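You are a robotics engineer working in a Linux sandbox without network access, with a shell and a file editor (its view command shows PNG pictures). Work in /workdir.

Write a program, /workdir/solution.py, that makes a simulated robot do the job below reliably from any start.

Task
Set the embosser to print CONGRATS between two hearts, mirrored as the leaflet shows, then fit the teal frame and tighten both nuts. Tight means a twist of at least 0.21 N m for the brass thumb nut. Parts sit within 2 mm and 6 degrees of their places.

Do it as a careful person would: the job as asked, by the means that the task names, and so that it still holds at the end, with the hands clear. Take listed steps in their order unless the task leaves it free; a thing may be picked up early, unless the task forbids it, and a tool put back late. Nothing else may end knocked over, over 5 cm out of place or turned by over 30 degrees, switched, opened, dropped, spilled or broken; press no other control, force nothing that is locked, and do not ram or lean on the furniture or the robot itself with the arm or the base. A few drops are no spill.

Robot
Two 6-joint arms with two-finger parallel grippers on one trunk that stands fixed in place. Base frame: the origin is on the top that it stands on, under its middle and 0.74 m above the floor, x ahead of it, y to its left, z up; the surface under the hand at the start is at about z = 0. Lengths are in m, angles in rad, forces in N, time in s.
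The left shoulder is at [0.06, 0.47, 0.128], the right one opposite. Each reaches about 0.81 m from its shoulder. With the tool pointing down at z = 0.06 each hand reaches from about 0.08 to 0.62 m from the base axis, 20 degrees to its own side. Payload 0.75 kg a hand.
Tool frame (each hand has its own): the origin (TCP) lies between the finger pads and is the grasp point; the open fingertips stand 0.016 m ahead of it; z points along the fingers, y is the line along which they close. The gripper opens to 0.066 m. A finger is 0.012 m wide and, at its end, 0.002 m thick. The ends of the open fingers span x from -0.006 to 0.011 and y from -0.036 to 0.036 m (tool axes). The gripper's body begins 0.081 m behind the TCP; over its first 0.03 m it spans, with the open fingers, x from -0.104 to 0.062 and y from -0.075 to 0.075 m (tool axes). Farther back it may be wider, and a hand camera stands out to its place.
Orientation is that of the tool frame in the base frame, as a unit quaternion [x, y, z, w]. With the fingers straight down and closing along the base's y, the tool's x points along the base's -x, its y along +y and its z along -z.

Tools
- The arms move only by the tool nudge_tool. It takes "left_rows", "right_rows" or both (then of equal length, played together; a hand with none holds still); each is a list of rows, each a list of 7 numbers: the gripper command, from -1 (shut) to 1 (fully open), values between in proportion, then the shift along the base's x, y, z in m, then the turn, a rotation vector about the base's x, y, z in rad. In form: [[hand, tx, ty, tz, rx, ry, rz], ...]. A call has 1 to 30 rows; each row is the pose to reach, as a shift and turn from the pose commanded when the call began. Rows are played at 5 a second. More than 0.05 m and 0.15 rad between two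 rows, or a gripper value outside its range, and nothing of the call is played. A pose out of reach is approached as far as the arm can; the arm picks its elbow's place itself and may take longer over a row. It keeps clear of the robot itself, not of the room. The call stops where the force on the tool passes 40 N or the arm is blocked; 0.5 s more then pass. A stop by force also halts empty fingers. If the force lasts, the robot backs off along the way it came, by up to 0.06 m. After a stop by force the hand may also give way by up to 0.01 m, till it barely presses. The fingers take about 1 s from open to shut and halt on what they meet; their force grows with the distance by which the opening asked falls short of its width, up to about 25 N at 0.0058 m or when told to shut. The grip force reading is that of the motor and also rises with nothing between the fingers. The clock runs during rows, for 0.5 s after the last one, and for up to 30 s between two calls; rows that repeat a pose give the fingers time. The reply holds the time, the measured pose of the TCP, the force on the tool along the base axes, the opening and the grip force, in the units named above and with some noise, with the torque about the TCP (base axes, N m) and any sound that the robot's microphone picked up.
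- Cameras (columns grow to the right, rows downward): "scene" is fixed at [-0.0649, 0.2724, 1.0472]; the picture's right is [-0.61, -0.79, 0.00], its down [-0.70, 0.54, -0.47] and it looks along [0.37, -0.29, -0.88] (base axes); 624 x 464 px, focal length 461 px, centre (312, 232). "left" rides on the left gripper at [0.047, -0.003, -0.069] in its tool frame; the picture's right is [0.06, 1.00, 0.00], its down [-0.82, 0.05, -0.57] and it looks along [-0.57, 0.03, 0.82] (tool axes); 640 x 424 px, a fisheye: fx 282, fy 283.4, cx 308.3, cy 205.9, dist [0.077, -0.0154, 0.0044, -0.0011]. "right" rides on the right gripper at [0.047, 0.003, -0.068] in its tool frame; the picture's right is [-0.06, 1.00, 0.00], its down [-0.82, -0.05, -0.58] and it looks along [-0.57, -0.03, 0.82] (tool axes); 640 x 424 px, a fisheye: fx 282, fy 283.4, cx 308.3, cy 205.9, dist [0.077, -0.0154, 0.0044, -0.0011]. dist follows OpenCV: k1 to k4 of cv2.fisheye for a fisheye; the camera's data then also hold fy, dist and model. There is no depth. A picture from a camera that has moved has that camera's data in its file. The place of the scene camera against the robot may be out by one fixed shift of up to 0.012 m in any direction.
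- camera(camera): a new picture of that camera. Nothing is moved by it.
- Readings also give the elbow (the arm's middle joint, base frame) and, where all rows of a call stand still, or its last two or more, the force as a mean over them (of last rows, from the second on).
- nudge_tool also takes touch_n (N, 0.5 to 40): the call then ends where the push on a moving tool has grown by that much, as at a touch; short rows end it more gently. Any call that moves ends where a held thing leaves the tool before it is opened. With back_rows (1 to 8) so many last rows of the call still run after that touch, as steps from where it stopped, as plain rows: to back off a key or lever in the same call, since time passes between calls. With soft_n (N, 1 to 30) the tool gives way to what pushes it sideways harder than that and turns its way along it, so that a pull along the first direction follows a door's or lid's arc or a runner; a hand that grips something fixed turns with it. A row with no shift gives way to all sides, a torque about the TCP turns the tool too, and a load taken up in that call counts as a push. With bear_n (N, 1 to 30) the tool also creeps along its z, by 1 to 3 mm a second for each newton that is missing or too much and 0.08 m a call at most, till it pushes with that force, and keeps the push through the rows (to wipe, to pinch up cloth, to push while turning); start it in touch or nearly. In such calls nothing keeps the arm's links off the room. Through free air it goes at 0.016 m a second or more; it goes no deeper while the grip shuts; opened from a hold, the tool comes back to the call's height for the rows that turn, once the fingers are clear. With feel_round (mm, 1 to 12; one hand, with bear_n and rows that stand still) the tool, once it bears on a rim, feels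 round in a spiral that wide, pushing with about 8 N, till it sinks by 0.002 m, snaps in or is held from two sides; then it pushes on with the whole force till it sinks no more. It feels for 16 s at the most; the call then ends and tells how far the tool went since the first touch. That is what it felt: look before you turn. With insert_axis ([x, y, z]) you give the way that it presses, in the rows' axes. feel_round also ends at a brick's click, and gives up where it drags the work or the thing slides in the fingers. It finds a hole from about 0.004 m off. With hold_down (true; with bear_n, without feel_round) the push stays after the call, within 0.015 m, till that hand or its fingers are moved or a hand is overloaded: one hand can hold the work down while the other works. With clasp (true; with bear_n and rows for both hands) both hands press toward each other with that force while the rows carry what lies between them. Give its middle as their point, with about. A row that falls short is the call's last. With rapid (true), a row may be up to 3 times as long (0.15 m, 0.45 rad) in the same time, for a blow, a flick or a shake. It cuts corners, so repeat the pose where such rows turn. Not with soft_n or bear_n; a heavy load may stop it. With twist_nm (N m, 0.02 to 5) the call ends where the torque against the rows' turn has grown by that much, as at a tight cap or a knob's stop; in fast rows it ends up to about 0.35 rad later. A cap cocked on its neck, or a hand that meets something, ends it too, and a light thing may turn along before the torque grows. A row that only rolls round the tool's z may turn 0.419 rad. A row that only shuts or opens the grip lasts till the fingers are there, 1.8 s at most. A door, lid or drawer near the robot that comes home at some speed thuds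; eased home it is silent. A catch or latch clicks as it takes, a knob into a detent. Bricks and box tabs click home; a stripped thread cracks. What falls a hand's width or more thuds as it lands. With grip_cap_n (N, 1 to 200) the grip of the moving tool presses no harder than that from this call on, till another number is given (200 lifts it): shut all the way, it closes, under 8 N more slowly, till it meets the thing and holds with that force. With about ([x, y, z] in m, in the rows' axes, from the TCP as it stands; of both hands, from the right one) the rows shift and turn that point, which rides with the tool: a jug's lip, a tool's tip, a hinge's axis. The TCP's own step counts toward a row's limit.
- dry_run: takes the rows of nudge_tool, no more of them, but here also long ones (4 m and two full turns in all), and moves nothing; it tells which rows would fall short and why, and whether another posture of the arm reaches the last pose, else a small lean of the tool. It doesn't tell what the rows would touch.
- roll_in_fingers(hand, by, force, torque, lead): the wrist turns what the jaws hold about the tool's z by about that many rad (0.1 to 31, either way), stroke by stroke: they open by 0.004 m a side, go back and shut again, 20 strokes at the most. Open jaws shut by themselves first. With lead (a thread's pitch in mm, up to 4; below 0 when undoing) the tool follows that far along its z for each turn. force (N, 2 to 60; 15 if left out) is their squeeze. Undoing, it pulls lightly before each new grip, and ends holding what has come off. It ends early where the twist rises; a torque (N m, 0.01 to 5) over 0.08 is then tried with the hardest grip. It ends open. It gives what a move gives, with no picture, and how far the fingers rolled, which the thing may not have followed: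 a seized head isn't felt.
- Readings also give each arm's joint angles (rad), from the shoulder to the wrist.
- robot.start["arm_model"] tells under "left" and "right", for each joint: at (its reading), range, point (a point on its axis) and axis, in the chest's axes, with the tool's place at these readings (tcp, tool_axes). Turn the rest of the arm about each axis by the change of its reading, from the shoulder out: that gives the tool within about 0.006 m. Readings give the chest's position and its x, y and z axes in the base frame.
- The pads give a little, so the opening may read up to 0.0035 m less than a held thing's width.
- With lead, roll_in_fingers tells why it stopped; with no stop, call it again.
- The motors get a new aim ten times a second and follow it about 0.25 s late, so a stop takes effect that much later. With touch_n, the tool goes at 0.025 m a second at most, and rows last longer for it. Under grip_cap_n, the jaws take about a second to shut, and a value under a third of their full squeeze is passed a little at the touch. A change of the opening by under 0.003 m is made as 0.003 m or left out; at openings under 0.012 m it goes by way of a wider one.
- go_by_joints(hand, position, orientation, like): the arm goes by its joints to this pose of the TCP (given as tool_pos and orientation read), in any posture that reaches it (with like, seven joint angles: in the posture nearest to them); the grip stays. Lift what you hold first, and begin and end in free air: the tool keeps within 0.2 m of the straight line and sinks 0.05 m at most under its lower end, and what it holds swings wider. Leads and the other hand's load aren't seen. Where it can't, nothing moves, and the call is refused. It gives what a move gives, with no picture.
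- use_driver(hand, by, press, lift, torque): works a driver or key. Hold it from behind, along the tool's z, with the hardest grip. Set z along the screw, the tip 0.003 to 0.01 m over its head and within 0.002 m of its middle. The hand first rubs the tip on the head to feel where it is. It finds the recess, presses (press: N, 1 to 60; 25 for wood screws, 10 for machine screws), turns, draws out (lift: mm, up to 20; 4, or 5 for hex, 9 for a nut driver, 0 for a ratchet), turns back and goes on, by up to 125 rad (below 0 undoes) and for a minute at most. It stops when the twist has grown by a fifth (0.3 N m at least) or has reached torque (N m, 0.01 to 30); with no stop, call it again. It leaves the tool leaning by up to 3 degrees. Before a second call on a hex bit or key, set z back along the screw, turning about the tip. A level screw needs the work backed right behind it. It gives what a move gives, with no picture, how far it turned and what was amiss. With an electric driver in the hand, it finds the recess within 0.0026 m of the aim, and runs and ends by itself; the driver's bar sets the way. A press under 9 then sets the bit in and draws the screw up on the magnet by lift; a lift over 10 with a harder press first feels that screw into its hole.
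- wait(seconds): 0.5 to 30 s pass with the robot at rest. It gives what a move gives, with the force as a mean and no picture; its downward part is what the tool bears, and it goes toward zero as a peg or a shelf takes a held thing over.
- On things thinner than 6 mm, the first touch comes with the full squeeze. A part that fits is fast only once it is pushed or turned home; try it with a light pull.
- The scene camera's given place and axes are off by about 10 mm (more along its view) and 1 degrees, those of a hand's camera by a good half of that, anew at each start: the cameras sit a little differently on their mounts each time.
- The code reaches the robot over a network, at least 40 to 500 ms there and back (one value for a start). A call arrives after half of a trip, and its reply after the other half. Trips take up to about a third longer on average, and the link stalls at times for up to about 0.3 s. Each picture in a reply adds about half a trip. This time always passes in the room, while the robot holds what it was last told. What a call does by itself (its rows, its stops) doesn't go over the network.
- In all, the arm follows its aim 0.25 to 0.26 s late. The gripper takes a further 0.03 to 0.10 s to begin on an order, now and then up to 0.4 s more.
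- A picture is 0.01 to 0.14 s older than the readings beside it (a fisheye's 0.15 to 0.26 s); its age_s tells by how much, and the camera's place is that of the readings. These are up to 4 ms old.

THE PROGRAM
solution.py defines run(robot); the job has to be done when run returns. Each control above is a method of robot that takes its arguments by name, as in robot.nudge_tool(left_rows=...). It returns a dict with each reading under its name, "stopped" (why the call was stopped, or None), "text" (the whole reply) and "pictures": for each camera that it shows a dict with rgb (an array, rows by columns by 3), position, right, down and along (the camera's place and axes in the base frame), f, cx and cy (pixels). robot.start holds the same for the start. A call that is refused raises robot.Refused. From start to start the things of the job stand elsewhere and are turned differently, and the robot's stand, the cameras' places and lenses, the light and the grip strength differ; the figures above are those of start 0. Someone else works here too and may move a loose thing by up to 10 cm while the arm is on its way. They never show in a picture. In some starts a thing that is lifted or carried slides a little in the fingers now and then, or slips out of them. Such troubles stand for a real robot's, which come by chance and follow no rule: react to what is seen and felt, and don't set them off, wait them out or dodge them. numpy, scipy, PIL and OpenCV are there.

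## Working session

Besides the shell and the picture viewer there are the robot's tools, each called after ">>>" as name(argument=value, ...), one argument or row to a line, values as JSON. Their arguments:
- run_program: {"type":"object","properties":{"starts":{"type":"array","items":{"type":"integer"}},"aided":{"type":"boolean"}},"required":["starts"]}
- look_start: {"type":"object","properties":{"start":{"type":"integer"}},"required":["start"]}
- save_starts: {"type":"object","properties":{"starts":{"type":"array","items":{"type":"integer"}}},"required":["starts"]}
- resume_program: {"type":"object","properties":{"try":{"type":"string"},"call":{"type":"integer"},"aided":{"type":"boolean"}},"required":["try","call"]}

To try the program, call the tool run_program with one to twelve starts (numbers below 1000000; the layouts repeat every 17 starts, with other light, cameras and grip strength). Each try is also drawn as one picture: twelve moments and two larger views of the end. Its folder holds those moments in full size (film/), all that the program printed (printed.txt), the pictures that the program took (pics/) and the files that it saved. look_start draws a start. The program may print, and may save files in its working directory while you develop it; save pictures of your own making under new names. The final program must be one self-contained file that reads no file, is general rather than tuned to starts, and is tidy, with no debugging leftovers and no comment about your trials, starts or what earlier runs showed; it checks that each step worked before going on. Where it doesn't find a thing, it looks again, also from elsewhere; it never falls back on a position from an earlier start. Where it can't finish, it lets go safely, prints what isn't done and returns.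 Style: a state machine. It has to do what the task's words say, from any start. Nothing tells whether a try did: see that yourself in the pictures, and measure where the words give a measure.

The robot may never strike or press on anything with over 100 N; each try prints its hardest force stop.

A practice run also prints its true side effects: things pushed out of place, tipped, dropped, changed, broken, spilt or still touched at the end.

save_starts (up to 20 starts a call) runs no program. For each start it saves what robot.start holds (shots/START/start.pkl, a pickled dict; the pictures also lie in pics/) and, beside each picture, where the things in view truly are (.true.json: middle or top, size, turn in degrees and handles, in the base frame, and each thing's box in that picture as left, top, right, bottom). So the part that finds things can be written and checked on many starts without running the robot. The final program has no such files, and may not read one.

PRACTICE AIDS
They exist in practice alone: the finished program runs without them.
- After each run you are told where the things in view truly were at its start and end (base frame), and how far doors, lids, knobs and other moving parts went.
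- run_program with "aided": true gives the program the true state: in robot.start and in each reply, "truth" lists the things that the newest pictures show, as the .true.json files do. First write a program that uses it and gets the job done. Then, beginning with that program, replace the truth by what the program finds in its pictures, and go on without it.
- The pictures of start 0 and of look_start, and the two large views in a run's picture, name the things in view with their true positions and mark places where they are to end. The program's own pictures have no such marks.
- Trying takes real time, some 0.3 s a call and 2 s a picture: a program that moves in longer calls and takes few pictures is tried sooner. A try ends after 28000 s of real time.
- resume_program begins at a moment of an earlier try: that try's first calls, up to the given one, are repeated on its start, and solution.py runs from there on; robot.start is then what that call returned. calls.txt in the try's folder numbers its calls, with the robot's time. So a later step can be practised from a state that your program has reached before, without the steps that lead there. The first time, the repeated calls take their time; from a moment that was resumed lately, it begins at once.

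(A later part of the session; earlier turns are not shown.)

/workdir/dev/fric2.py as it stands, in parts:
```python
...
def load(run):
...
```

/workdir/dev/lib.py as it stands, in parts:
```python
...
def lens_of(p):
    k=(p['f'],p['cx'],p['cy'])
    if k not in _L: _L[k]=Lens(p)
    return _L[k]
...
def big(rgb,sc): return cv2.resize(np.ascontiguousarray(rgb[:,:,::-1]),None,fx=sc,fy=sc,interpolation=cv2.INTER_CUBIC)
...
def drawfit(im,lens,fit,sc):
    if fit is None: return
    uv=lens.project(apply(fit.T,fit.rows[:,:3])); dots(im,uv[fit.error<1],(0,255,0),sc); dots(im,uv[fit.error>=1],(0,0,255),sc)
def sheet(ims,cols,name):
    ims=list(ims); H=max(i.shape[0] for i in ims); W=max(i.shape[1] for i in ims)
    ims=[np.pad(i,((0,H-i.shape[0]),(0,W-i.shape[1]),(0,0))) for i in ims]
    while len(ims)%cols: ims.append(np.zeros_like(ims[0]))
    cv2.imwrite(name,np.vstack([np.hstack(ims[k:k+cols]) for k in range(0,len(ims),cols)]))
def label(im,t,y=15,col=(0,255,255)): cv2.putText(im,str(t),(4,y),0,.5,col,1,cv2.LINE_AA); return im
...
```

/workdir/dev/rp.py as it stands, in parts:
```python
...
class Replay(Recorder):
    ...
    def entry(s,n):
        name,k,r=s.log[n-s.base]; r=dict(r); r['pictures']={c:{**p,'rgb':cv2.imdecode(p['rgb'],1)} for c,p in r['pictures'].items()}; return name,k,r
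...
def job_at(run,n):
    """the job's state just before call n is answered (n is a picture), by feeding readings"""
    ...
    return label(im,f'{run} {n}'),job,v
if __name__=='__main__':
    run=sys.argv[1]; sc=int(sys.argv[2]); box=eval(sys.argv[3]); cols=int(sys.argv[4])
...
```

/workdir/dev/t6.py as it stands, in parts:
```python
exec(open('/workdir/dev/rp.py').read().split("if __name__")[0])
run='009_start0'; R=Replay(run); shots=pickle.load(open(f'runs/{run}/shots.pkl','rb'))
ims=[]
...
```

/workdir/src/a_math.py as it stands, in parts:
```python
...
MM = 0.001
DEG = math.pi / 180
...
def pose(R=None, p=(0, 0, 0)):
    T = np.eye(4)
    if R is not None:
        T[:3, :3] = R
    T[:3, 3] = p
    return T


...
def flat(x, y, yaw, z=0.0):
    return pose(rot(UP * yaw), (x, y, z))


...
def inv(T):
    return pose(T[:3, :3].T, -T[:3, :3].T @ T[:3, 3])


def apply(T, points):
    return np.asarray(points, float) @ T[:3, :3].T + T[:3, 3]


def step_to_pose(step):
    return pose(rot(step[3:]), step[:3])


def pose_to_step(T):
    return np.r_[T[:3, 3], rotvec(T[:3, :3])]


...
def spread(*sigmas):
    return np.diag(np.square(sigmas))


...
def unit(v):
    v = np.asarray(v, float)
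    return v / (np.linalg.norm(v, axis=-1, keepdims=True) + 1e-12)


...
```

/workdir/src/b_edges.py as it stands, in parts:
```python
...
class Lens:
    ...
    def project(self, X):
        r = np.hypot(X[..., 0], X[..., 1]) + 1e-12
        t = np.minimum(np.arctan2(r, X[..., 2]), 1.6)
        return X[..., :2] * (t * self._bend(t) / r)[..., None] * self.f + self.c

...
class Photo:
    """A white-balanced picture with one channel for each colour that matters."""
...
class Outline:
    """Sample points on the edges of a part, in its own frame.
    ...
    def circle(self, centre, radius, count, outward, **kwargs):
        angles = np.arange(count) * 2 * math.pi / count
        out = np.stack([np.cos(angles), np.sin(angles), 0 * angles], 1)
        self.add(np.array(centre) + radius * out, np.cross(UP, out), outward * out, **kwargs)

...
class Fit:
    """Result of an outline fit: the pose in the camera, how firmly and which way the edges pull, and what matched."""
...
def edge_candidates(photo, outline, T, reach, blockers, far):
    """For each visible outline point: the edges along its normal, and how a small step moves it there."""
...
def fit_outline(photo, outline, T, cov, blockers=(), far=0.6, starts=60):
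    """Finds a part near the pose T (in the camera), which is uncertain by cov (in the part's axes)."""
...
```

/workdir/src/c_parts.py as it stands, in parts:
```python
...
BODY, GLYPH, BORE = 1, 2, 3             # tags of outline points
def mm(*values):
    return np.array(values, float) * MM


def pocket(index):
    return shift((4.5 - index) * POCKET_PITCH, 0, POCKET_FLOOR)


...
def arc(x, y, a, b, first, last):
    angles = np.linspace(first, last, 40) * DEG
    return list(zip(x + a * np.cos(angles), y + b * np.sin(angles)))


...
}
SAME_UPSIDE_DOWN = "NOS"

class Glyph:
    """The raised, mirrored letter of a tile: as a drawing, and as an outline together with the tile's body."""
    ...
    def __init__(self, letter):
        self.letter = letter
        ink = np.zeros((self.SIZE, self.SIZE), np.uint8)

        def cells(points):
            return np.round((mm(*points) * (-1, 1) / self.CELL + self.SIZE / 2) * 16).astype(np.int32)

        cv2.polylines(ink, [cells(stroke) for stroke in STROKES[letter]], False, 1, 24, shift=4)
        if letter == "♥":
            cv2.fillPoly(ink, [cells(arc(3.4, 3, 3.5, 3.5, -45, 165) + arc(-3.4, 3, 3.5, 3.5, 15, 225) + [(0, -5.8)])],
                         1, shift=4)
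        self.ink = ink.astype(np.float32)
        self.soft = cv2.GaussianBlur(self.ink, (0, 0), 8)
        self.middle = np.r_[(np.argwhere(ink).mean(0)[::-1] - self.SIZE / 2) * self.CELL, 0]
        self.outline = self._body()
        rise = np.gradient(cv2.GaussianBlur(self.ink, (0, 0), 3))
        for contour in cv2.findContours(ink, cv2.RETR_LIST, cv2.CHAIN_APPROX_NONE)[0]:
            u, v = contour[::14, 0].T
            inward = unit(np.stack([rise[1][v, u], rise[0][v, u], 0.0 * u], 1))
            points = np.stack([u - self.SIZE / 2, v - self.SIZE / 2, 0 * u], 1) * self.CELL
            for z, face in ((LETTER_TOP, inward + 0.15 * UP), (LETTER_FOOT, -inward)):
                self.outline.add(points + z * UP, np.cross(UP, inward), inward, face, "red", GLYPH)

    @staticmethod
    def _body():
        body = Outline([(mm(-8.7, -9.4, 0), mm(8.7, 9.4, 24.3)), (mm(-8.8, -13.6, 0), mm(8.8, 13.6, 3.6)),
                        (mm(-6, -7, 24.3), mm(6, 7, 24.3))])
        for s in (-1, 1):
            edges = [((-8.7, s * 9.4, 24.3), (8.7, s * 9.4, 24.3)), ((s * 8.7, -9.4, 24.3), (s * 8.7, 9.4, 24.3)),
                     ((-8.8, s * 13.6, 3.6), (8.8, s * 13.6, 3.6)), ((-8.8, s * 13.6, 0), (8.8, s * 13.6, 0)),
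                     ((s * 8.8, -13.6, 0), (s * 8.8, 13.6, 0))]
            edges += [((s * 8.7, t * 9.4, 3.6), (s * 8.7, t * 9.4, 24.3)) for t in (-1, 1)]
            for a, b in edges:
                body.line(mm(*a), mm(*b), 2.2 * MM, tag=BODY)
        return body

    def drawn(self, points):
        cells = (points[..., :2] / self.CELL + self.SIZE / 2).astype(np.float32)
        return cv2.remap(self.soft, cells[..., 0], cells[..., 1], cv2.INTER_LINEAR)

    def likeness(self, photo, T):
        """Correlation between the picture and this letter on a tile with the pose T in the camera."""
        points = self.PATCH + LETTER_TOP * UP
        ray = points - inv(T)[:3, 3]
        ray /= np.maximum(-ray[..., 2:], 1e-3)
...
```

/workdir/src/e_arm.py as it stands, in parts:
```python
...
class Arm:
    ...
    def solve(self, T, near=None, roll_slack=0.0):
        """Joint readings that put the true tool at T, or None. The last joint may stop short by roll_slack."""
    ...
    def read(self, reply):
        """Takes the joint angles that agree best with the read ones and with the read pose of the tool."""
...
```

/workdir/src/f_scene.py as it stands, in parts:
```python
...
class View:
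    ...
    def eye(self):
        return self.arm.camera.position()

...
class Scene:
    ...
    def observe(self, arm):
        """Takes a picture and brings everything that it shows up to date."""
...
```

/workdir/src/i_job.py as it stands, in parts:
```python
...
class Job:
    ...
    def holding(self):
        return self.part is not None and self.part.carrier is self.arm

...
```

View /workdir/dev/a.png

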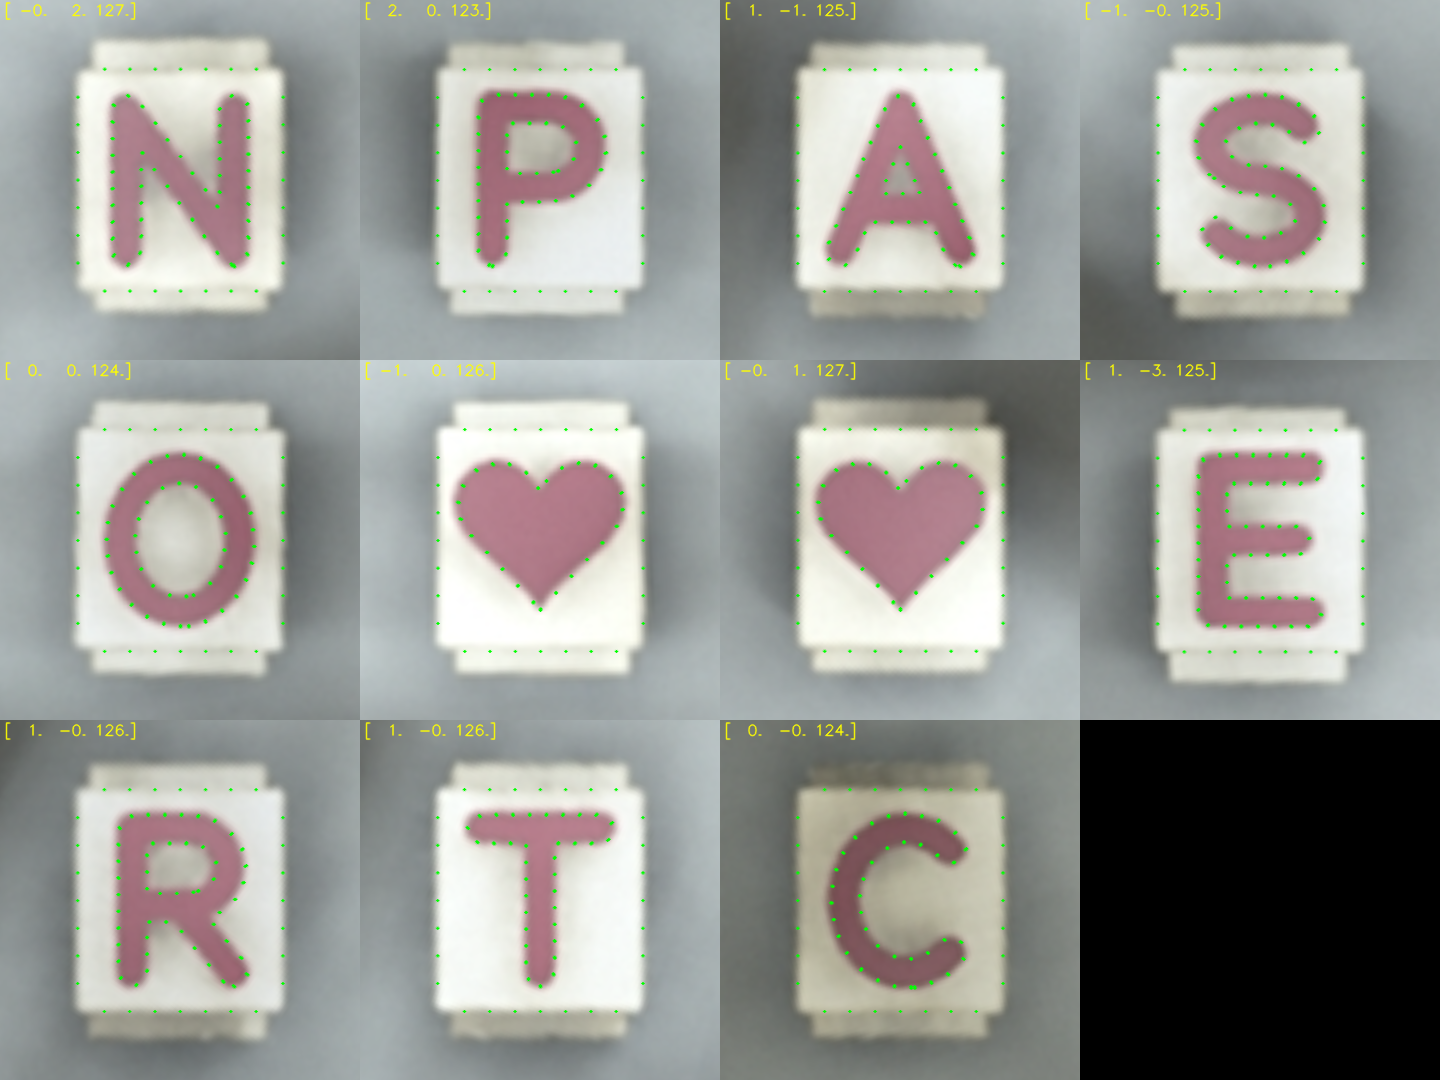

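```bash
cd /workdir; rm dev/a.png; python3 dev/rp.py 008_start2 4 "(235,100,345,225)" 3 -41 -43 -53 41 43 53
```

```text
(no output)
```

View /workdir/dev/a.png

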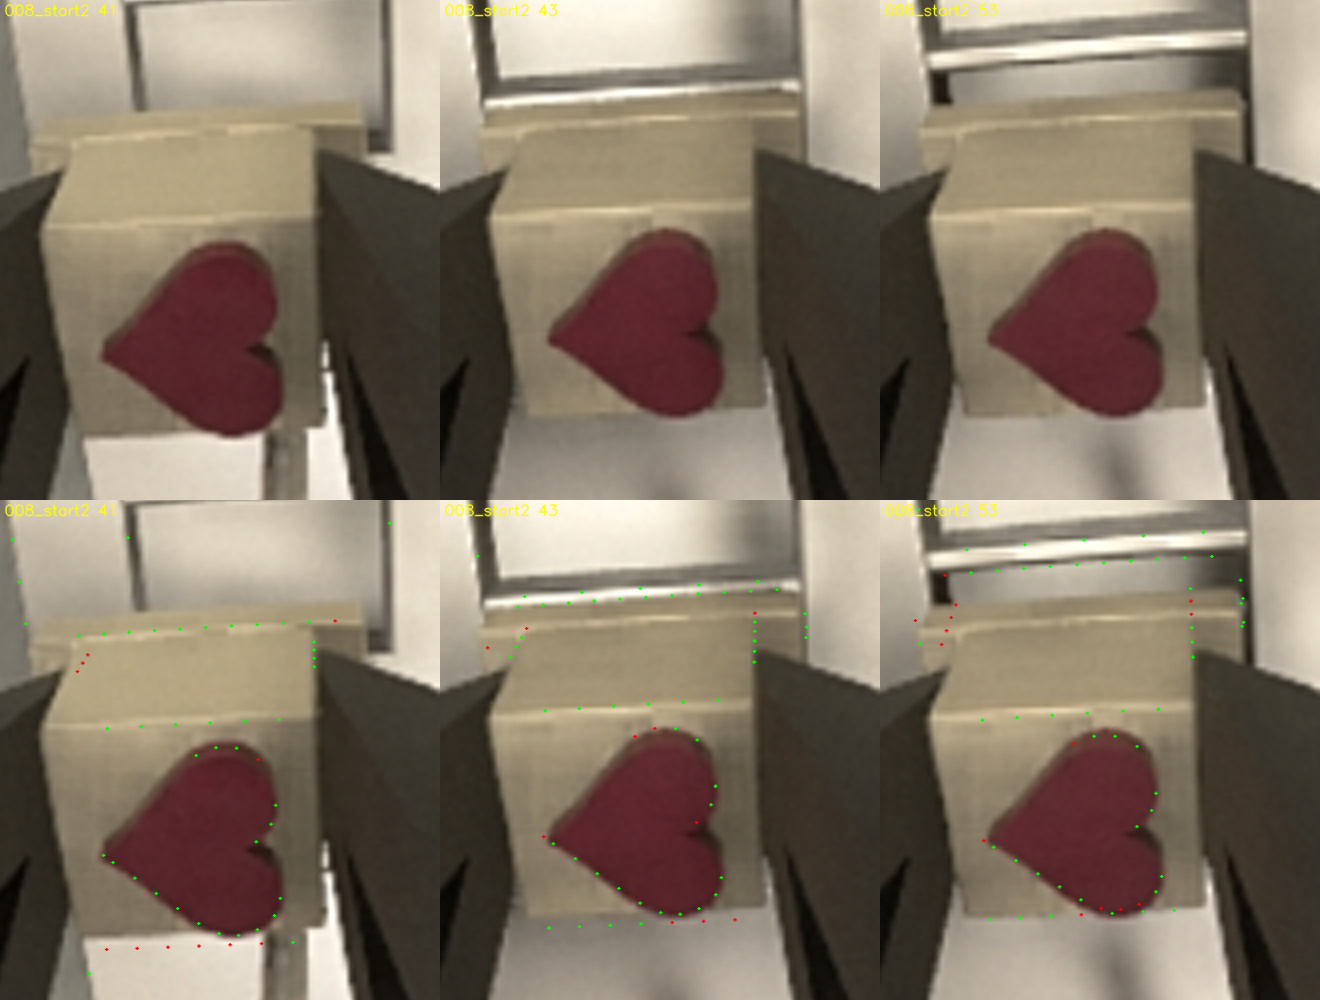

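```bash
cd /workdir; cat > dev/t7.py <<'EOF'
exec(open('/workdir/dev/rp.py').read().split("if __name__")[0])
run='009_start0'; R=Replay(run); shots=pickle.load(open(f'runs/{run}/shots.pkl','rb'))
S=5; g=(np.arange(24*S)-12*S+.5)/S; X,Y=np.meshgrid(g,g)   # printed coordinates (x mirrored)
def dist(lines):
    d=np.full(X.shape,9.)
    for l in lines:
        l=np.array(l,float)
        for a,b in zip(l,l[1:]):
            v=b-a; t=(((X-a[0])*v[0]+(Y-a[1])*v[1])/(v@v+1e-12)).clip(0,1); d=np.minimum(d,np.hypot(X-a[0]-t*v[0],Y-a[1]-t*v[1]))
    return d
def arc2(x,y,a,b,f,l): t=np.linspace(f,l,28)*DEG; return list(zip(x+a*np.cos(t),y+b*np.sin(t)))
M={'A':(lambda a,b,c,d:[[(-a,-b),(0,c),(a,-b)],[(-a*(c-d)/(c+b),d),(a*(c-d)/(c+b),d)]],[5,6,6,-2.3]),
'C':(lambda x,a,b,f:[arc2(x,0,a,b,f*10,360-f*10)],[.6,5.2,6.1,4.5]),
'E':(lambda a,b,c,d:[[(c,b),(-a,b),(-a,-b),(c,-b)],[(-a,0),(d,0)]],[4,6,4,3]),
'N':(lambda a,b:[[(-a,-b),(-a,b),(a,-b),(a,b)]],[4.5,6]),
'O':(lambda a,b:[arc2(0,0,a,b,0,360)],[5,6]),
'P':(lambda l,h,x,a,y:[[(-l,-h),(-l,h)]+arc2(x,(h+y)/2,a,(h-y)/2,90,-90)+[(-l,y)]],[4,6,.5,3.8,-.6]),
'R':(lambda l,h,x,a,y,u,v:[[(-l,-h),(-l,h)]+arc2(x,(h+y)/2,a,(h-y)/2,90,-90)+[(-l,y)],[(u,y),(v,-h)]],[4,6,.5,3.8,-.6,0,4.5]),
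'S':(lambda a,b,f,a2,f2:[arc2(0,b,a,b,f*10,270)+arc2(0,-b,a2,b,90,-f2*10)],[4.2,3,2.5,4.2,15.5]),
'T':(lambda a,b,c:[[(-a,b),(a,b)],[(0,b),(0,-c)]],[5,6,6]),
'♥':(None,[3.4,3,3.5,5.8,4.5])}
def heart(x,y,r,tip,ang):
    poly=np.array(arc2(x,y,r,r,-ang*10,165)+arc2(-x,y,r,r,15,180+ang*10)+[(0,-tip)]); m=np.zeros(X.shape,np.uint8)
    cv2.fillPoly(m,[np.round(((poly+12)*S-.5)*16).astype(np.int32)],1,shift=4)
    from matplotlib_path import inside
def sd_heart(x,y,r,tip,ang):
    P=np.stack([np.abs(X),Y],-1); d1=np.hypot(P[...,0]-x,P[...,1]-y)-r
    a=np.array([0,-tip]); b=np.array([x+r*math.cos(ang*10*DEG),y-r*math.sin(ang*10*DEG)]); n=unit([(b-a)[1],-(b-a)[0]])
    d2=np.maximum((P-a)@n,(P-b)@unit(b-a)); d2=np.maximum(d2,P[...,1]-y)
    return np.minimum(d1,d2)
ims=[]
for n,kind,T,side in shots:
    if kind=='nut': continue
    pic=R.entry(n)[2]['pictures'][side]; lens=lens_of(pic); rgb=pic['rgb'].astype(np.float32)
    def rect(img,z,T): uv=lens.project(apply(T,np.stack([-X*MM,Y*MM,np.full(X.shape,z)],-1))).astype(np.float32); return cv2.remap(img,uv[...,0],uv[...,1],cv2.INTER_CUBIC)
    def edge(prof,lo,hi):
        d=np.abs(np.gradient(prof)); m=(g>lo)&(g<hi); d=np.where(m,d,0); w=np.maximum(d-.5*d.max(),0); return (w*g).sum()/w.sum()
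    for it in range(3):
        L=rect(rgb.mean(2),.0243,T); e={}
        for nm,m in (('a',(Y>1)&(Y<8)),('b',(Y<-1)&(Y>-8))):
            p=(L*m).sum(0); e[nm]=edge(p,-9.7,-7.9),edge(p,7.9,9.7)
        p=(L*(np.abs(X)>7.8)*(np.abs(X)<8.3)).sum(1); ey=edge(p,-10.4,-8.5),edge(p,8.5,10.4)
        cx=np.mean(e['a']+e['b']); yaw=(np.mean(e['a'])-np.mean(e['b']))/9
        T=T@flat(-cx*MM,np.mean(ey)*MM,yaw)
    I=rect(rgb[...,0]-1.3*rgb[...,1]+.3*rgb[...,2],.026,T); m=(np.abs(X)<8)&(np.abs(Y)<8.6)
    def model(p):
        sd=sd_heart(*p[5:]) if kind=='♥' else dist(M[kind][0](*p[5:]))-p[0]/2
        im=(0.5-sd*S).clip(0,1).astype(np.float32); return cv2.warpAffine(cv2.GaussianBlur(im,(31,31),p[1]*S),np.float32([[1,0,0],[0,1,0]]),im.shape),p
    def res(p):
        im=model(p)[0]; gy,gx=np.gradient(im); im=im-S*(gx*p[2]+gy*p[3])
        A=np.stack([im[m],im[m]*X[m],im[m]*Y[m],np.ones(m.sum())],1); return np.r_[A@np.linalg.lstsq(A,I[m],rcond=None)[0]-I[m],p[2:4]*(300 if kind in 'NOST' else 3000)]
    r=least_squares(res,np.r_[2.4,.35,0.01,0.01,0.01,np.array(M[kind][1])+.001],diff_step=None,x_scale=.1,method='trf',jac=lambda p:np.stack([(res(p+.02*e)-res(p-.02*e))/.04 for e in np.eye(len(p))],1),max_nfev=15)
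    print(kind,'body',round(np.mean([e['a'][1]-e['a'][0],e['b'][1]-e['b'][0]]),2),round(ey[1]-ey[0],2),'w blur dx dy',r.x[:4].round(2),'params',r.x[5:].round(2),'rms',r.fun.std().round(2))
    d=np.zeros(X.shape); d[m]=r.fun[:-2]; ims.append(big(np.dstack([(128+d*6).clip(0,255).astype(np.uint8)[::-1]]*3),2))
sheet(ims,6,'dev/a.png')
EOF
python3 dev/t7.py
```

```text
N body 17.3 18.64 w blur dx dy [ 2.56  0.5  -0.05 -0.04] params [4.49 5.93] rms 1.11
P body 17.38 18.69 w blur dx dy [2.57 0.46 0.   0.  ] params [ 3.96  5.98  0.83  3.32 -0.76] rms 1.24
A body 17.43 18.68 w blur dx dy [2.58 0.47 0.01 0.  ] params [ 4.96  5.95  5.9  -2.59] rms 1.52
S body 17.44 18.81 w blur dx dy [ 2.56  0.47 -0.01  0.04] params [ 4.17  2.99  3.05  4.16 14.84] rms 1.09
O body 17.39 18.68 w blur dx dy [ 2.55  0.46  0.   -0.01] params [5.04 5.98] rms 1.17
♥ body 17.35 18.73 w blur dx dy [ 2.4   0.46 -0.    0.  ] params [3.49 2.74 3.65 5.68 4.63] rms 1.75
♥ body 17.31 18.59 w blur dx dy [2.4  0.47 0.   0.  ] params [3.55 2.77 3.61 5.85 4.57] rms 1.5
E body 17.53 18.87 w blur dx dy [2.54 0.48 0.   0.01] params [3.99 6.02 4.03 3.01] rms 1.48
R body 17.57 18.88 w blur dx dy [ 2.56  0.48 -0.    0.  ] params [ 3.99  6.02  0.83  3.17 -0.38 -0.02  4.45] rms 1.29
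T body 17.54 18.85 w blur dx dy [2.57 0.48 0.02 0.  ] params [4.9  6.06 5.88] rms 1.19
C body 17.47 18.89 w blur dx dy [ 2.62  0.47 -0.    0.  ] params [0.42 5.22 6.01 4.57] rms 1.16
```

```bash
cd /workdir; python3 - <<'EOF'
import re
p='src/c_parts.py'; s=open(p).read()
a=s.index("BOWL = "); b=s.index("SAME_UPSIDE_DOWN")
s=s[:a]+'''def bowl(width, bottom):
    return [(-4, -6), (-4, 6)] + arc(0.8, (6 + bottom) / 2, width, (6 - bottom) / 2, 90, -90) + [(-4, bottom)]


HEART = arc(3.55, 2.77, 3.62, 3.62, -46, 168) + arc(-3.55, 2.77, 3.62, 3.62, 12, 226) + [(0, -5.8)]
STROKES = {                             # middle lines in mm, as the letters print
    "♥": [],
    "A": [[(-5, -6), (0, 5.9), (5, -6)], [(-3.5, -2.6), (3.5, -2.6)]],
    "C": [arc(0.4, 0, 5.2, 6, 45, 315)],
    "E": [[(4, 6), (-4, 6), (-4, -6), (4, -6)], [(-4, 0), (3, 0)]],
    "G": [arc(0.3, 0, 5.2, 6.1, 45, 345) + [(5.3, -1), (1.2, -1)]],
    "N": [[(-4.5, -6), (-4.5, 6), (4.5, -6), (4.5, 6)]],
    "O": [arc(0, 0, 5, 6, 0, 360)],
    "P": [bowl(3.4, -0.8)],
    "R": [bowl(3.2, -0.4), [(0, -0.4), (4.5, -6)]],
    "S": [arc(0, 3, 4.2, 3, 30, 270) + arc(0, -3, 4.2, 3, 90, -150)],
    "T": [[(-4.9, 6), (4.9, 6)], [(0, 6), (0, -5.9)]],
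}
'''+s[b:]
s=s.replace('''            cv2.fillPoly(ink, [cells(arc(3.4, 3, 3.5, 3.5, -45, 165) + arc(-3.4, 3, 3.5, 3.5, 15, 225) + [(0, -5.8)])],
                         1, shift=4)''','''            cv2.fillPoly(ink, [cells(HEART)], 1, shift=4)''')
open(p,'w').write(s)
EOF
cat > dev/t8.py <<'EOF'
exec(open('/workdir/dev/rp.py').read().split("if __name__")[0])
# collect close views of tiles: (letter, rgb, lens, T in camera, opening, camera mount, held)
data=[]
for run in ('008_start0','008_start2'):
    for line in open(f'runs/{run}/trace.txt'):
        m=re.match(r'\s+pic (\d+)',line)
        if not m: continue
        n=int(m[1])
        if run.endswith('2') and (60<n<150 or n>260): continue
        job,R,arm=job_at(run,n); sc=job.scene
        held=job.part if job.holding() else None
        Th=held and inv(arm.camera.pose())@held.pose(); Tn=held and inv(arm.camera.local)@inv(job.grip.hold)
        v=sc.observe(arm); pic=R.entry(n)[2]['pictures'][arm.side]
        for p in sc.parts:
            T=inv(arm.camera.pose())@p.pose()
            if p.kind!='nut' and (p is held or p in v.seen and np.linalg.norm(T[:3,3])<.21):
                data.append(dict(run=run,n=n,kind=p.kind,T=Th if p is held else T,Tn=Tn,held=p is held,pic=pic,fingers=v.fingers))
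pickle.dump(data,open('dev/tiles.pkl','wb')); print([(d['n'],d['kind'],d['held']) for d in data])
EOF
time python3 dev/t8.py
```

```text
[(32, '♥', False), (39, 'O', False), (39, '♥', True), (39, 'E', False), (41, 'O', False), (41, '♥', True), (51, 'O', False), (51, '♥', True), (58, 'O', False), (58, '♥', True), (63, 'C', False), (69, '♥', False), (69, 'C', True), (76, 'N', False), (76, '♥', False), (76, 'C', False), (34, '♥', False), (34, 'R', False), (34, 'P', False), (41, 'A', False), (41, '♥', True), (43, 'A', False), (43, '♥', True), (53, 'A', False), (53, '♥', True), (152, 'G', False), (152, '♥', False), (155, 'G', False), (155, '♥', False), (162, 'A', False), (162, '♥', True), (164, 'A', False), (164, '♥', True), (172, 'A', False), (172, '♥', True), (175, 'C', False), (175, 'A', False), (175, 'G', False), (180, 'C', True), (180, 'A', False), (182, 'C', True), (191, 'C', True), (191, 'A', False), (194, 'O', False), (197, 'O', False), (202, 'O', True), (204, 'O', True), (211, 'O', True), (216, 'N', False), (219, 'N', False), (227, 'N', True), (234, 'N', False), (240, 'G', False), (240, 'N', True), (247, 'G', False), (247, 'N', False), (252, 'N', True), (259, 'N', False)]
real	0m31.545s
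user	0m30.777s
sys	0m1.096s
```

```bash
cd /workdir; cat > dev/t9.py <<'EOF'
exec(open('/workdir/dev/rp.py').read().split("if __name__")[0])
D=pickle.load(open('dev/tiles.pkl','rb')); G={k:Glyph(k) for k in STROKES}
ims=[]
for d in D:
    if d['kind']!='G': continue
    lens=lens_of(d['pic']); T=d['T']; S=12
    g=(np.arange(26*S)-13*S+.5)/S*MM; P=np.stack([*np.meshgrid(-g,-g),np.full((len(g),)*2,.026)],-1)
    ph=Photo(d['pic']['rgb'],lens); o=Glyph._body(); f=fit_outline(ph,o,T,spread(*mm(.3,.3,.1),.002,.002,.02)); T=f.T
    uv=lens.project(apply(T,P)).astype(np.float32); im=cv2.remap(np.ascontiguousarray(d['pic']['rgb'][:,:,::-1]),uv[...,0],uv[...,1],cv2.INTER_CUBIC)
    rows=G['G'].outline.rows; pts=rows[(rows[:,2]>.0255)|(rows[:,13]==BODY)&(rows[:,2]>.024)][:,:3]
    eye=inv(T)[:3,3]; pts=eye+(pts-eye)*((.026-eye[2])/(pts[:,2:]-eye[2]))
    for p in pts: cv2.circle(im,(int(round((-p[0]/MM+13)*S*16)),int(round((-p[1]/MM+13)*S*16))),16,(0,255,0),-1,cv2.LINE_AA,4)
    ims.append(label(im,f"{(eye*1e3).round()}"))
sheet(ims,5,'dev/a.png')
EOF
rm dev/a.png; python3 dev/t9.py
```

```text
(no output)
```

View /workdir/dev/a.png

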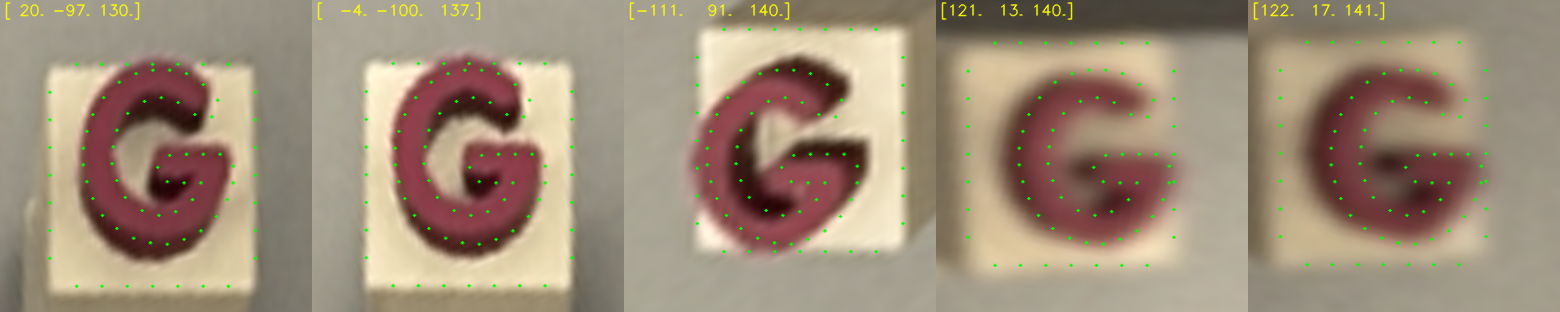

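```bash
cd /workdir; cat > dev/t10.py <<'EOF'
exec(open('/workdir/dev/rp.py').read().split("if __name__")[0])
import copy
D=[d for d in pickle.load(open('dev/tiles.pkl','rb')) if d['kind'] not in 'G' and not (d['held'] and d['n'] in (58,172,191,211))]; G={k:Glyph(k) for k in STROKES}
R=Replay('009_start0')
for n,kind,T,side in pickle.load(open('runs/009_start0/shots.pkl','rb')):
    if kind!='nut': pic=R.entry(n)[2]['pictures'][side]; D.append(dict(run='009',n=n,kind=kind,T=T,held=False,pic=pic,fingers=np.zeros((424,640),bool)))
names='ltop lfoot btop flz flx fly bx by'.split()
def basis(rows):
    p=rows[:,:3]; B=np.zeros((len(rows),len(names),3)); gl=rows[:,13]==GLYPH; z=p[:,2]; vert=np.abs(rows[:,5])>.5
    B[gl&(z>.0255),0,2]=1; B[gl&(z<.0255),1,2]=1; B[~gl&(z>.024),2,2]=1; fl=~gl&(z<.0037); B[fl&(z>.003),3,2]=1
    B[fl,4,0]=p[fl,0]/.0088; B[fl,5,1]=p[fl,1]/.0136; b=~gl&~fl; B[b,6,0]=p[b,0]/.0087; B[b,7,1]=p[b,1]/.0094
    return B
th=np.zeros(len(names)+1)
for d in D:
    d['ph']=Photo(d['pic']['rgb'],lens_of(d['pic'])); d['ph'].clear&=~d['fingers']
    if d['held']: d['T']=d['Tn']
    d['cov']=spread(*mm(1.5,.5,1.),.01,.01,.02) if d['held'] else spread(*mm(1,1,.5),.004,.004,.05); d['T0']=d['T']
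    o=copy.copy(G[d['kind']].outline); o.rows=o.rows[o.rows[:,13]==GLYPH]; d['T']=fit_outline(d['ph'],o,d['T'],d['cov']).T
for it in range(8):
    A=np.diag(1/np.r_[[1*MM]*len(names),.5]**2); A[0,0]=1e10; b=-A@th; keep=[]
    for d in D:
        o=copy.copy(G[d['kind']].outline); B0=basis(o.rows); o.rows=np.c_[o.rows,np.arange(len(B0))]; o.rows[:,:3]+=np.einsum('nkj,k->nj',B0,th[:-1]); o.boxes=[(B,lo,hi+[0,0,th[2]*(hi[2]>.02)]) for B,lo,hi in o.boxes]
        rows,J,place,w=edge_candidates(d['ph'],o,d['T'],3,(),1); B=B0[rows[:,14].astype(int)]
        sign=np.sign(np.sum(J[:,:3]*rows[:,6:9],1)); K=np.c_[np.einsum('nj,nkj->nk',J[:,:3],B),sign]
        miss=place-(sign*th[-1])[:,None]; width=max(1.5-.2*it,.6); pull=w/(1+(miss/width)**2)**2; k=pull.argmax(1); r=miss[np.arange(len(k)),k]; W=pull.max(1)/.4**2; r[W<1e-3]=0
        P=np.linalg.inv(d['cov']); Hpp=J.T@(W[:,None]*J)+P; Hpk=J.T@(W[:,None]*K); gp=J.T@(W*r)-P@pose_to_step(inv(d['T0'])@d['T'])
        A+=K.T@(W[:,None]*K)-Hpk.T@np.linalg.solve(Hpp,Hpk); b+=K.T@(W*r)-Hpk.T@np.linalg.solve(Hpp,gp); keep.append((Hpp,Hpk,gp)); d['fit']=Fit(d['T'],0,0,rows,np.abs(r)+(W<1e-3)*9)
    dth=np.linalg.solve(A,b); th+=dth
    for d,(Hpp,Hpk,gp) in zip(D,keep): d['T']=d['T']@step_to_pose(np.linalg.solve(Hpp,gp-Hpk@dth))
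    print(dict(zip(names+['dil'],np.r_[th[:-1]*1e3,th[-1]].round(2).tolist())))
print(np.sqrt(np.diag(np.linalg.inv(A)))*1e3)
ims=[]
for d in D:
    if d['held']:
        print(d['run'],d['n'],d['kind'],pose_to_step(inv(d['T0'])@d['T'])*1e3,d['fit'].count,len(d['fit'].error))
        im=big(d['pic']['rgb'],3); lens=d['ph'].lens; drawfit(im,lens,d['fit'],3); c=(lens.project(apply(d['T'],[0,0,.018]))*3).astype(int); ims.append(im[c[1]-170:c[1]+170,c[0]-150:c[0]+150])
sheet(ims[:15],5,'dev/a.png')
EOF
rm dev/a.png; python3 dev/t10.py
```

```text
{'ltop': -0.02, 'lfoot': -0.29, 'btop': -0.65, 'flz': 0.51, 'flx': -0.12, 'fly': 0.14, 'bx': 0.1, 'by': 0.06, 'dil': 0.26}
{'ltop': -0.01, 'lfoot': -0.26, 'btop': -0.86, 'flz': 1.58, 'flx': -0.24, 'fly': 0.1, 'bx': 0.13, 'by': 0.07, 'dil': 0.3}
{'ltop': -0.01, 'lfoot': -0.15, 'btop': -0.97, 'flz': 1.91, 'flx': -0.32, 'fly': 0.08, 'bx': 0.15, 'by': 0.08, 'dil': 0.3}
{'ltop': -0.01, 'lfoot': -0.03, 'btop': -1.03, 'flz': 1.98, 'flx': 0.0, 'fly': 0.08, 'bx': 0.16, 'by': 0.09, 'dil': 0.3}
{'ltop': -0.01, 'lfoot': 0.02, 'btop': -1.06, 'flz': 2.03, 'flx': -0.12, 'fly': 0.08, 'bx': 0.17, 'by': 0.09, 'dil': 0.31}
{'ltop': -0.01, 'lfoot': 0.07, 'btop': -1.07, 'flz': 2.08, 'flx': -0.18, 'fly': 0.07, 'bx': 0.17, 'by': 0.1, 'dil': 0.31}
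{'ltop': -0.01, 'lfoot': 0.1, 'btop': -1.07, 'flz': 2.12, 'flx': -0.21, 'fly': 0.07, 'bx': 0.17, 'by': 0.1, 'dil': 0.3}
{'ltop': -0.01, 'lfoot': 0.12, 'btop': -1.08, 'flz': 2.15, 'flx': -0.25, 'fly': 0.07, 'bx': 0.17, 'by': 0.1, 'dil': 0.3}
[ 0.01  0.06  0.03  0.06  0.04  0.01  0.01  0.01 20.53]
008_start0 39 ♥ [ -0.23  -0.03  -0.41  -0.66   2.27 -12.29] 35 42
008_start0 41 ♥ [  0.08   0.18  -0.38   0.82   2.72 -10.27] 36 43
008_start0 51 ♥ [ 0.2   0.06 -0.52 -3.73  3.46 -9.25] 38 43
008_start0 69 C [ -0.2    0.07  -0.33   8.25 -16.56   9.82] 62 66
008_start2 41 ♥ [ 1.17 -0.08  0.31  1.03 14.12 -5.64] 36 40
008_start2 43 ♥ [ 0.8  -0.14 -1.15 -7.94  8.37  0.65] 36 44
008_start2 53 ♥ [ 0.87 -0.02 -1.25 -2.06 10.36  1.51] 39 44
008_start2 162 ♥ [ 1.48 -0.02 -0.63  0.46 13.96 -4.31] 36 40
008_start2 164 ♥ [ 1.77 -0.05 -1.   -0.28  9.89 -0.94] 30 40
008_start2 180 C [  0.73  -0.     0.81   1.01  14.79 -10.89] 38 43
008_start2 182 C [ 0.74 -0.01  1.09 -1.55  5.4  -5.23] 38 45
008_start2 202 O [  0.16  -0.11   1.82  -4.23   4.23 -26.95] 42 50
008_start2 204 O [  0.15   0.01   1.92   0.2    1.26 -12.92] 40 49
008_start2 227 N [ 0.49  0.09 -4.42 -3.85  1.06 19.36] 56 69
008_start2 240 N [ 1.97  0.16 -0.72 -1.71  8.33 -1.36] 36 51
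008_start2 252 N [ 0.82  0.17 -1.06  5.31 13.69 12.97] 37 51
```

View /workdir/dev/a.png

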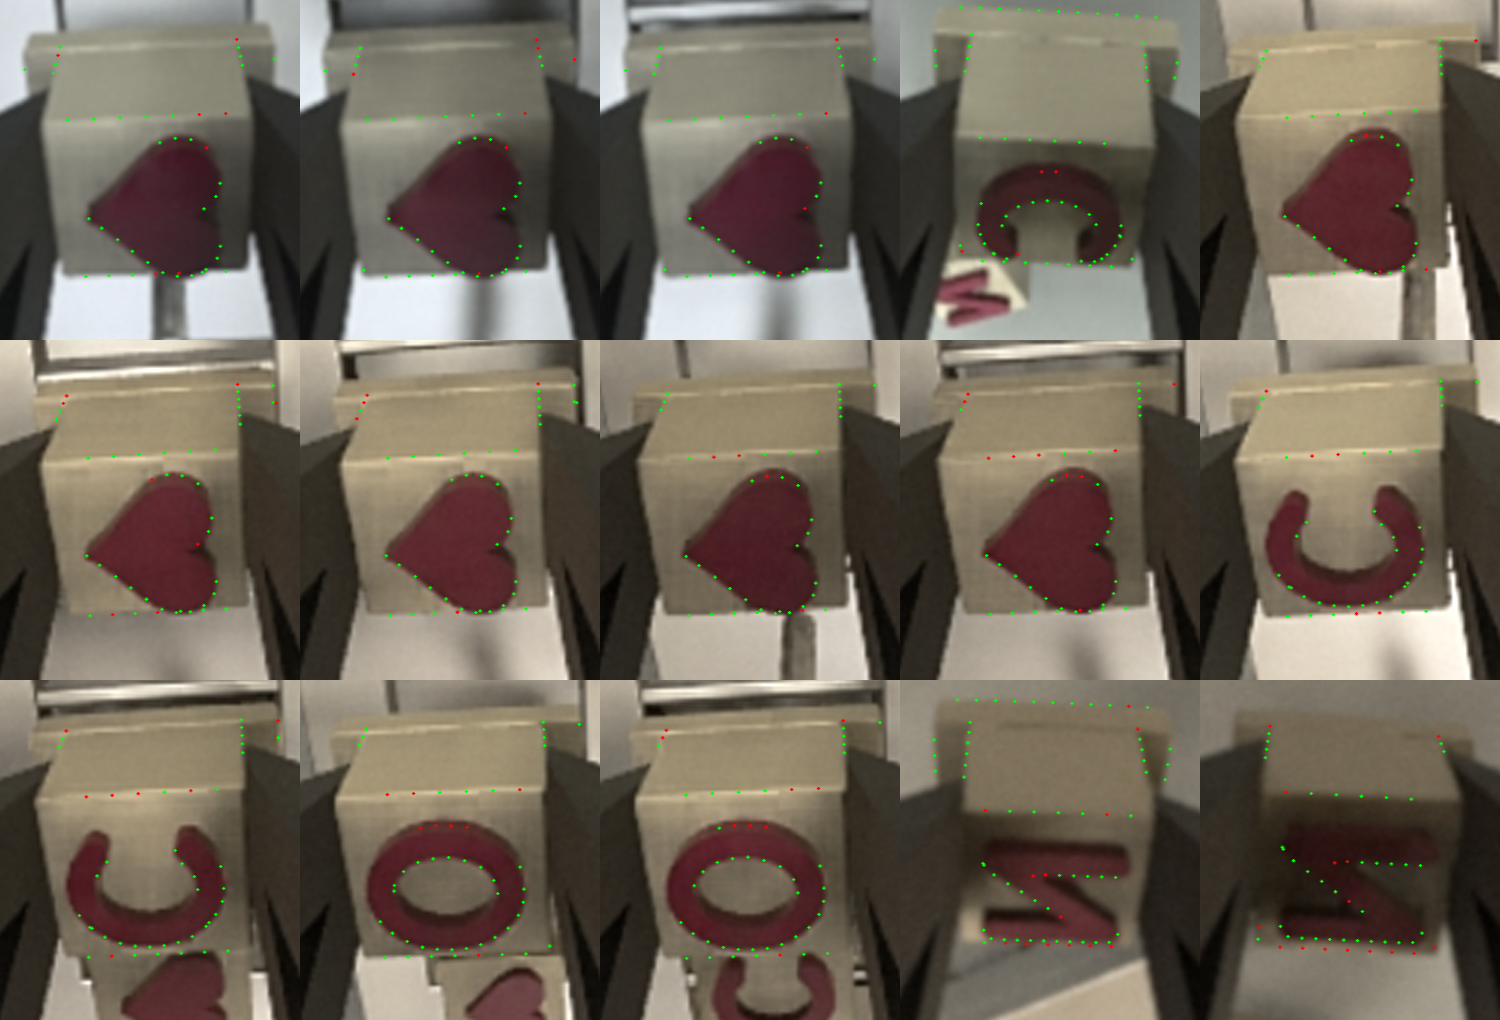

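```bash
cd /workdir; python3 - <<'EOF'
p='src/c_parts.py'; s=open(p).read()
a=s.index("    @staticmethod\n    def _body"); b=s.index("    def drawn")
s=s[:a]+'''    @staticmethod
    def _body():
        body = Outline(TILE_BOXES)
        (x, y, top), (_, foot, rim) = TILE_BOXES[0][1], TILE_BOXES[1][1]
        for s in (-1, 1):
            edges = [((-x, s * y, top), (x, s * y, top)), ((s * x, -y, top), (s * x, y, top)),
                     ((-x, s * foot, rim), (x, s * foot, rim)), ((-x, s * foot, 0), (x, s * foot, 0)),
                     ((s * x, -foot, 0), (s * x, foot, 0))]
            edges += [((s * x, t * y, rim), (s * x, t * y, top)) for t in (-1, 1)]
            for a, b in edges:
                body.line(a, b, 2.2 * MM, tag=BODY)
        return body

'''+s[b:]
s=s.replace('''def pocket(index):''','''TILE_BOXES = [(mm(-8.8, -9.5, 0), mm(8.8, 9.5, 23.3)), (mm(-8.8, -13.7, 0), mm(8.8, 13.7, 5.7))]


def pocket(index):''')
open(p,'w').write(s)
p='dev/t10.py'; s=open(p).read()
s=s.replace("(z<.0037)","(z<.0058)").replace("(z>.024)","(z>.023)").replace("o.boxes=[(B,lo,hi+[0,0,th[2]*(hi[2]>.02)]) for B,lo,hi in o.boxes]","o.boxes=[(B,lo+.0003,hi-.0004) for B,lo,hi in o.boxes]")
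open(p,'w').write(s)
EOF
rm dev/a.png; python3 dev/t10.py
```

```text
{'ltop': -0.02, 'lfoot': -0.26, 'btop': -0.25, 'flz': -0.28, 'flx': -0.04, 'fly': 0.03, 'bx': 0.07, 'by': 0.02, 'dil': 0.33}
{'ltop': -0.02, 'lfoot': -0.28, 'btop': -0.3, 'flz': -0.34, 'flx': -0.07, 'fly': 0.06, 'bx': 0.09, 'by': 0.03, 'dil': 0.38}
{'ltop': -0.02, 'lfoot': -0.27, 'btop': -0.31, 'flz': -0.34, 'flx': -0.1, 'fly': 0.06, 'bx': 0.1, 'by': 0.03, 'dil': 0.4}
{'ltop': -0.02, 'lfoot': -0.25, 'btop': -0.29, 'flz': -0.3, 'flx': -0.13, 'fly': 0.05, 'bx': 0.1, 'by': 0.03, 'dil': 0.4}
{'ltop': -0.01, 'lfoot': -0.23, 'btop': -0.27, 'flz': -0.26, 'flx': -0.16, 'fly': 0.03, 'bx': 0.1, 'by': 0.02, 'dil': 0.39}
{'ltop': -0.01, 'lfoot': -0.2, 'btop': -0.25, 'flz': -0.21, 'flx': -0.17, 'fly': 0.02, 'bx': 0.09, 'by': 0.02, 'dil': 0.39}
{'ltop': -0.01, 'lfoot': -0.18, 'btop': -0.24, 'flz': -0.19, 'flx': -0.18, 'fly': 0.01, 'bx': 0.09, 'by': 0.02, 'dil': 0.38}
{'ltop': -0.01, 'lfoot': -0.17, 'btop': -0.22, 'flz': -0.18, 'flx': -0.19, 'fly': 0.0, 'bx': 0.09, 'by': 0.02, 'dil': 0.37}
[ 0.01  0.04  0.03  0.06  0.03  0.01  0.01  0.01 19.2 ]
008_start0 39 ♥ [-0.37 -0.03 -0.4  -1.57 10.16 -7.52] 44 61
008_start0 41 ♥ [ 0.13  0.17 -0.45 -0.36  5.04 -6.81] 51 63
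008_start0 51 ♥ [ 0.21  0.06 -0.59 -4.44  8.1  -6.29] 54 64
008_start0 69 C [ -0.25   0.1   -0.26   7.99 -11.87   4.31] 62 82
008_start2 41 ♥ [ 1.03 -0.02  0.29  3.7  25.92 -0.75] 50 60
008_start2 43 ♥ [ 0.82 -0.15 -1.32 -7.9  14.11 -0.89] 52 64
008_start2 53 ♥ [ 0.76  0.04 -1.25 -0.27 18.85  3.62] 54 65
008_start2 162 ♥ [ 1.67 -0.01 -0.94  3.34 18.8  -1.14] 55 60
008_start2 164 ♥ [ 1.74 -0.03 -1.02  1.08 16.91  0.31] 52 60
008_start2 180 C [ 0.49  0.09  1.6  -0.18 -2.73 -2.66] 64 71
008_start2 182 C [ 0.25  0.03  1.93 -3.9   1.01  0.13] 62 72
008_start2 202 O [  0.11   0.08   2.15   0.05  -4.1  -10.38] 63 74
008_start2 204 O [-0.01  0.1   2.24  1.52 -0.38 -6.57] 61 76
008_start2 227 N [  0.37  -0.18  -3.96 -11.21  -9.41   7.37] 74 97
008_start2 240 N [  1.95   0.03  -0.54  -2.76   5.04 -13.29] 56 86
008_start2 252 N [ 0.42  0.02  0.1   0.85 -4.92  3.71] 48 86
```

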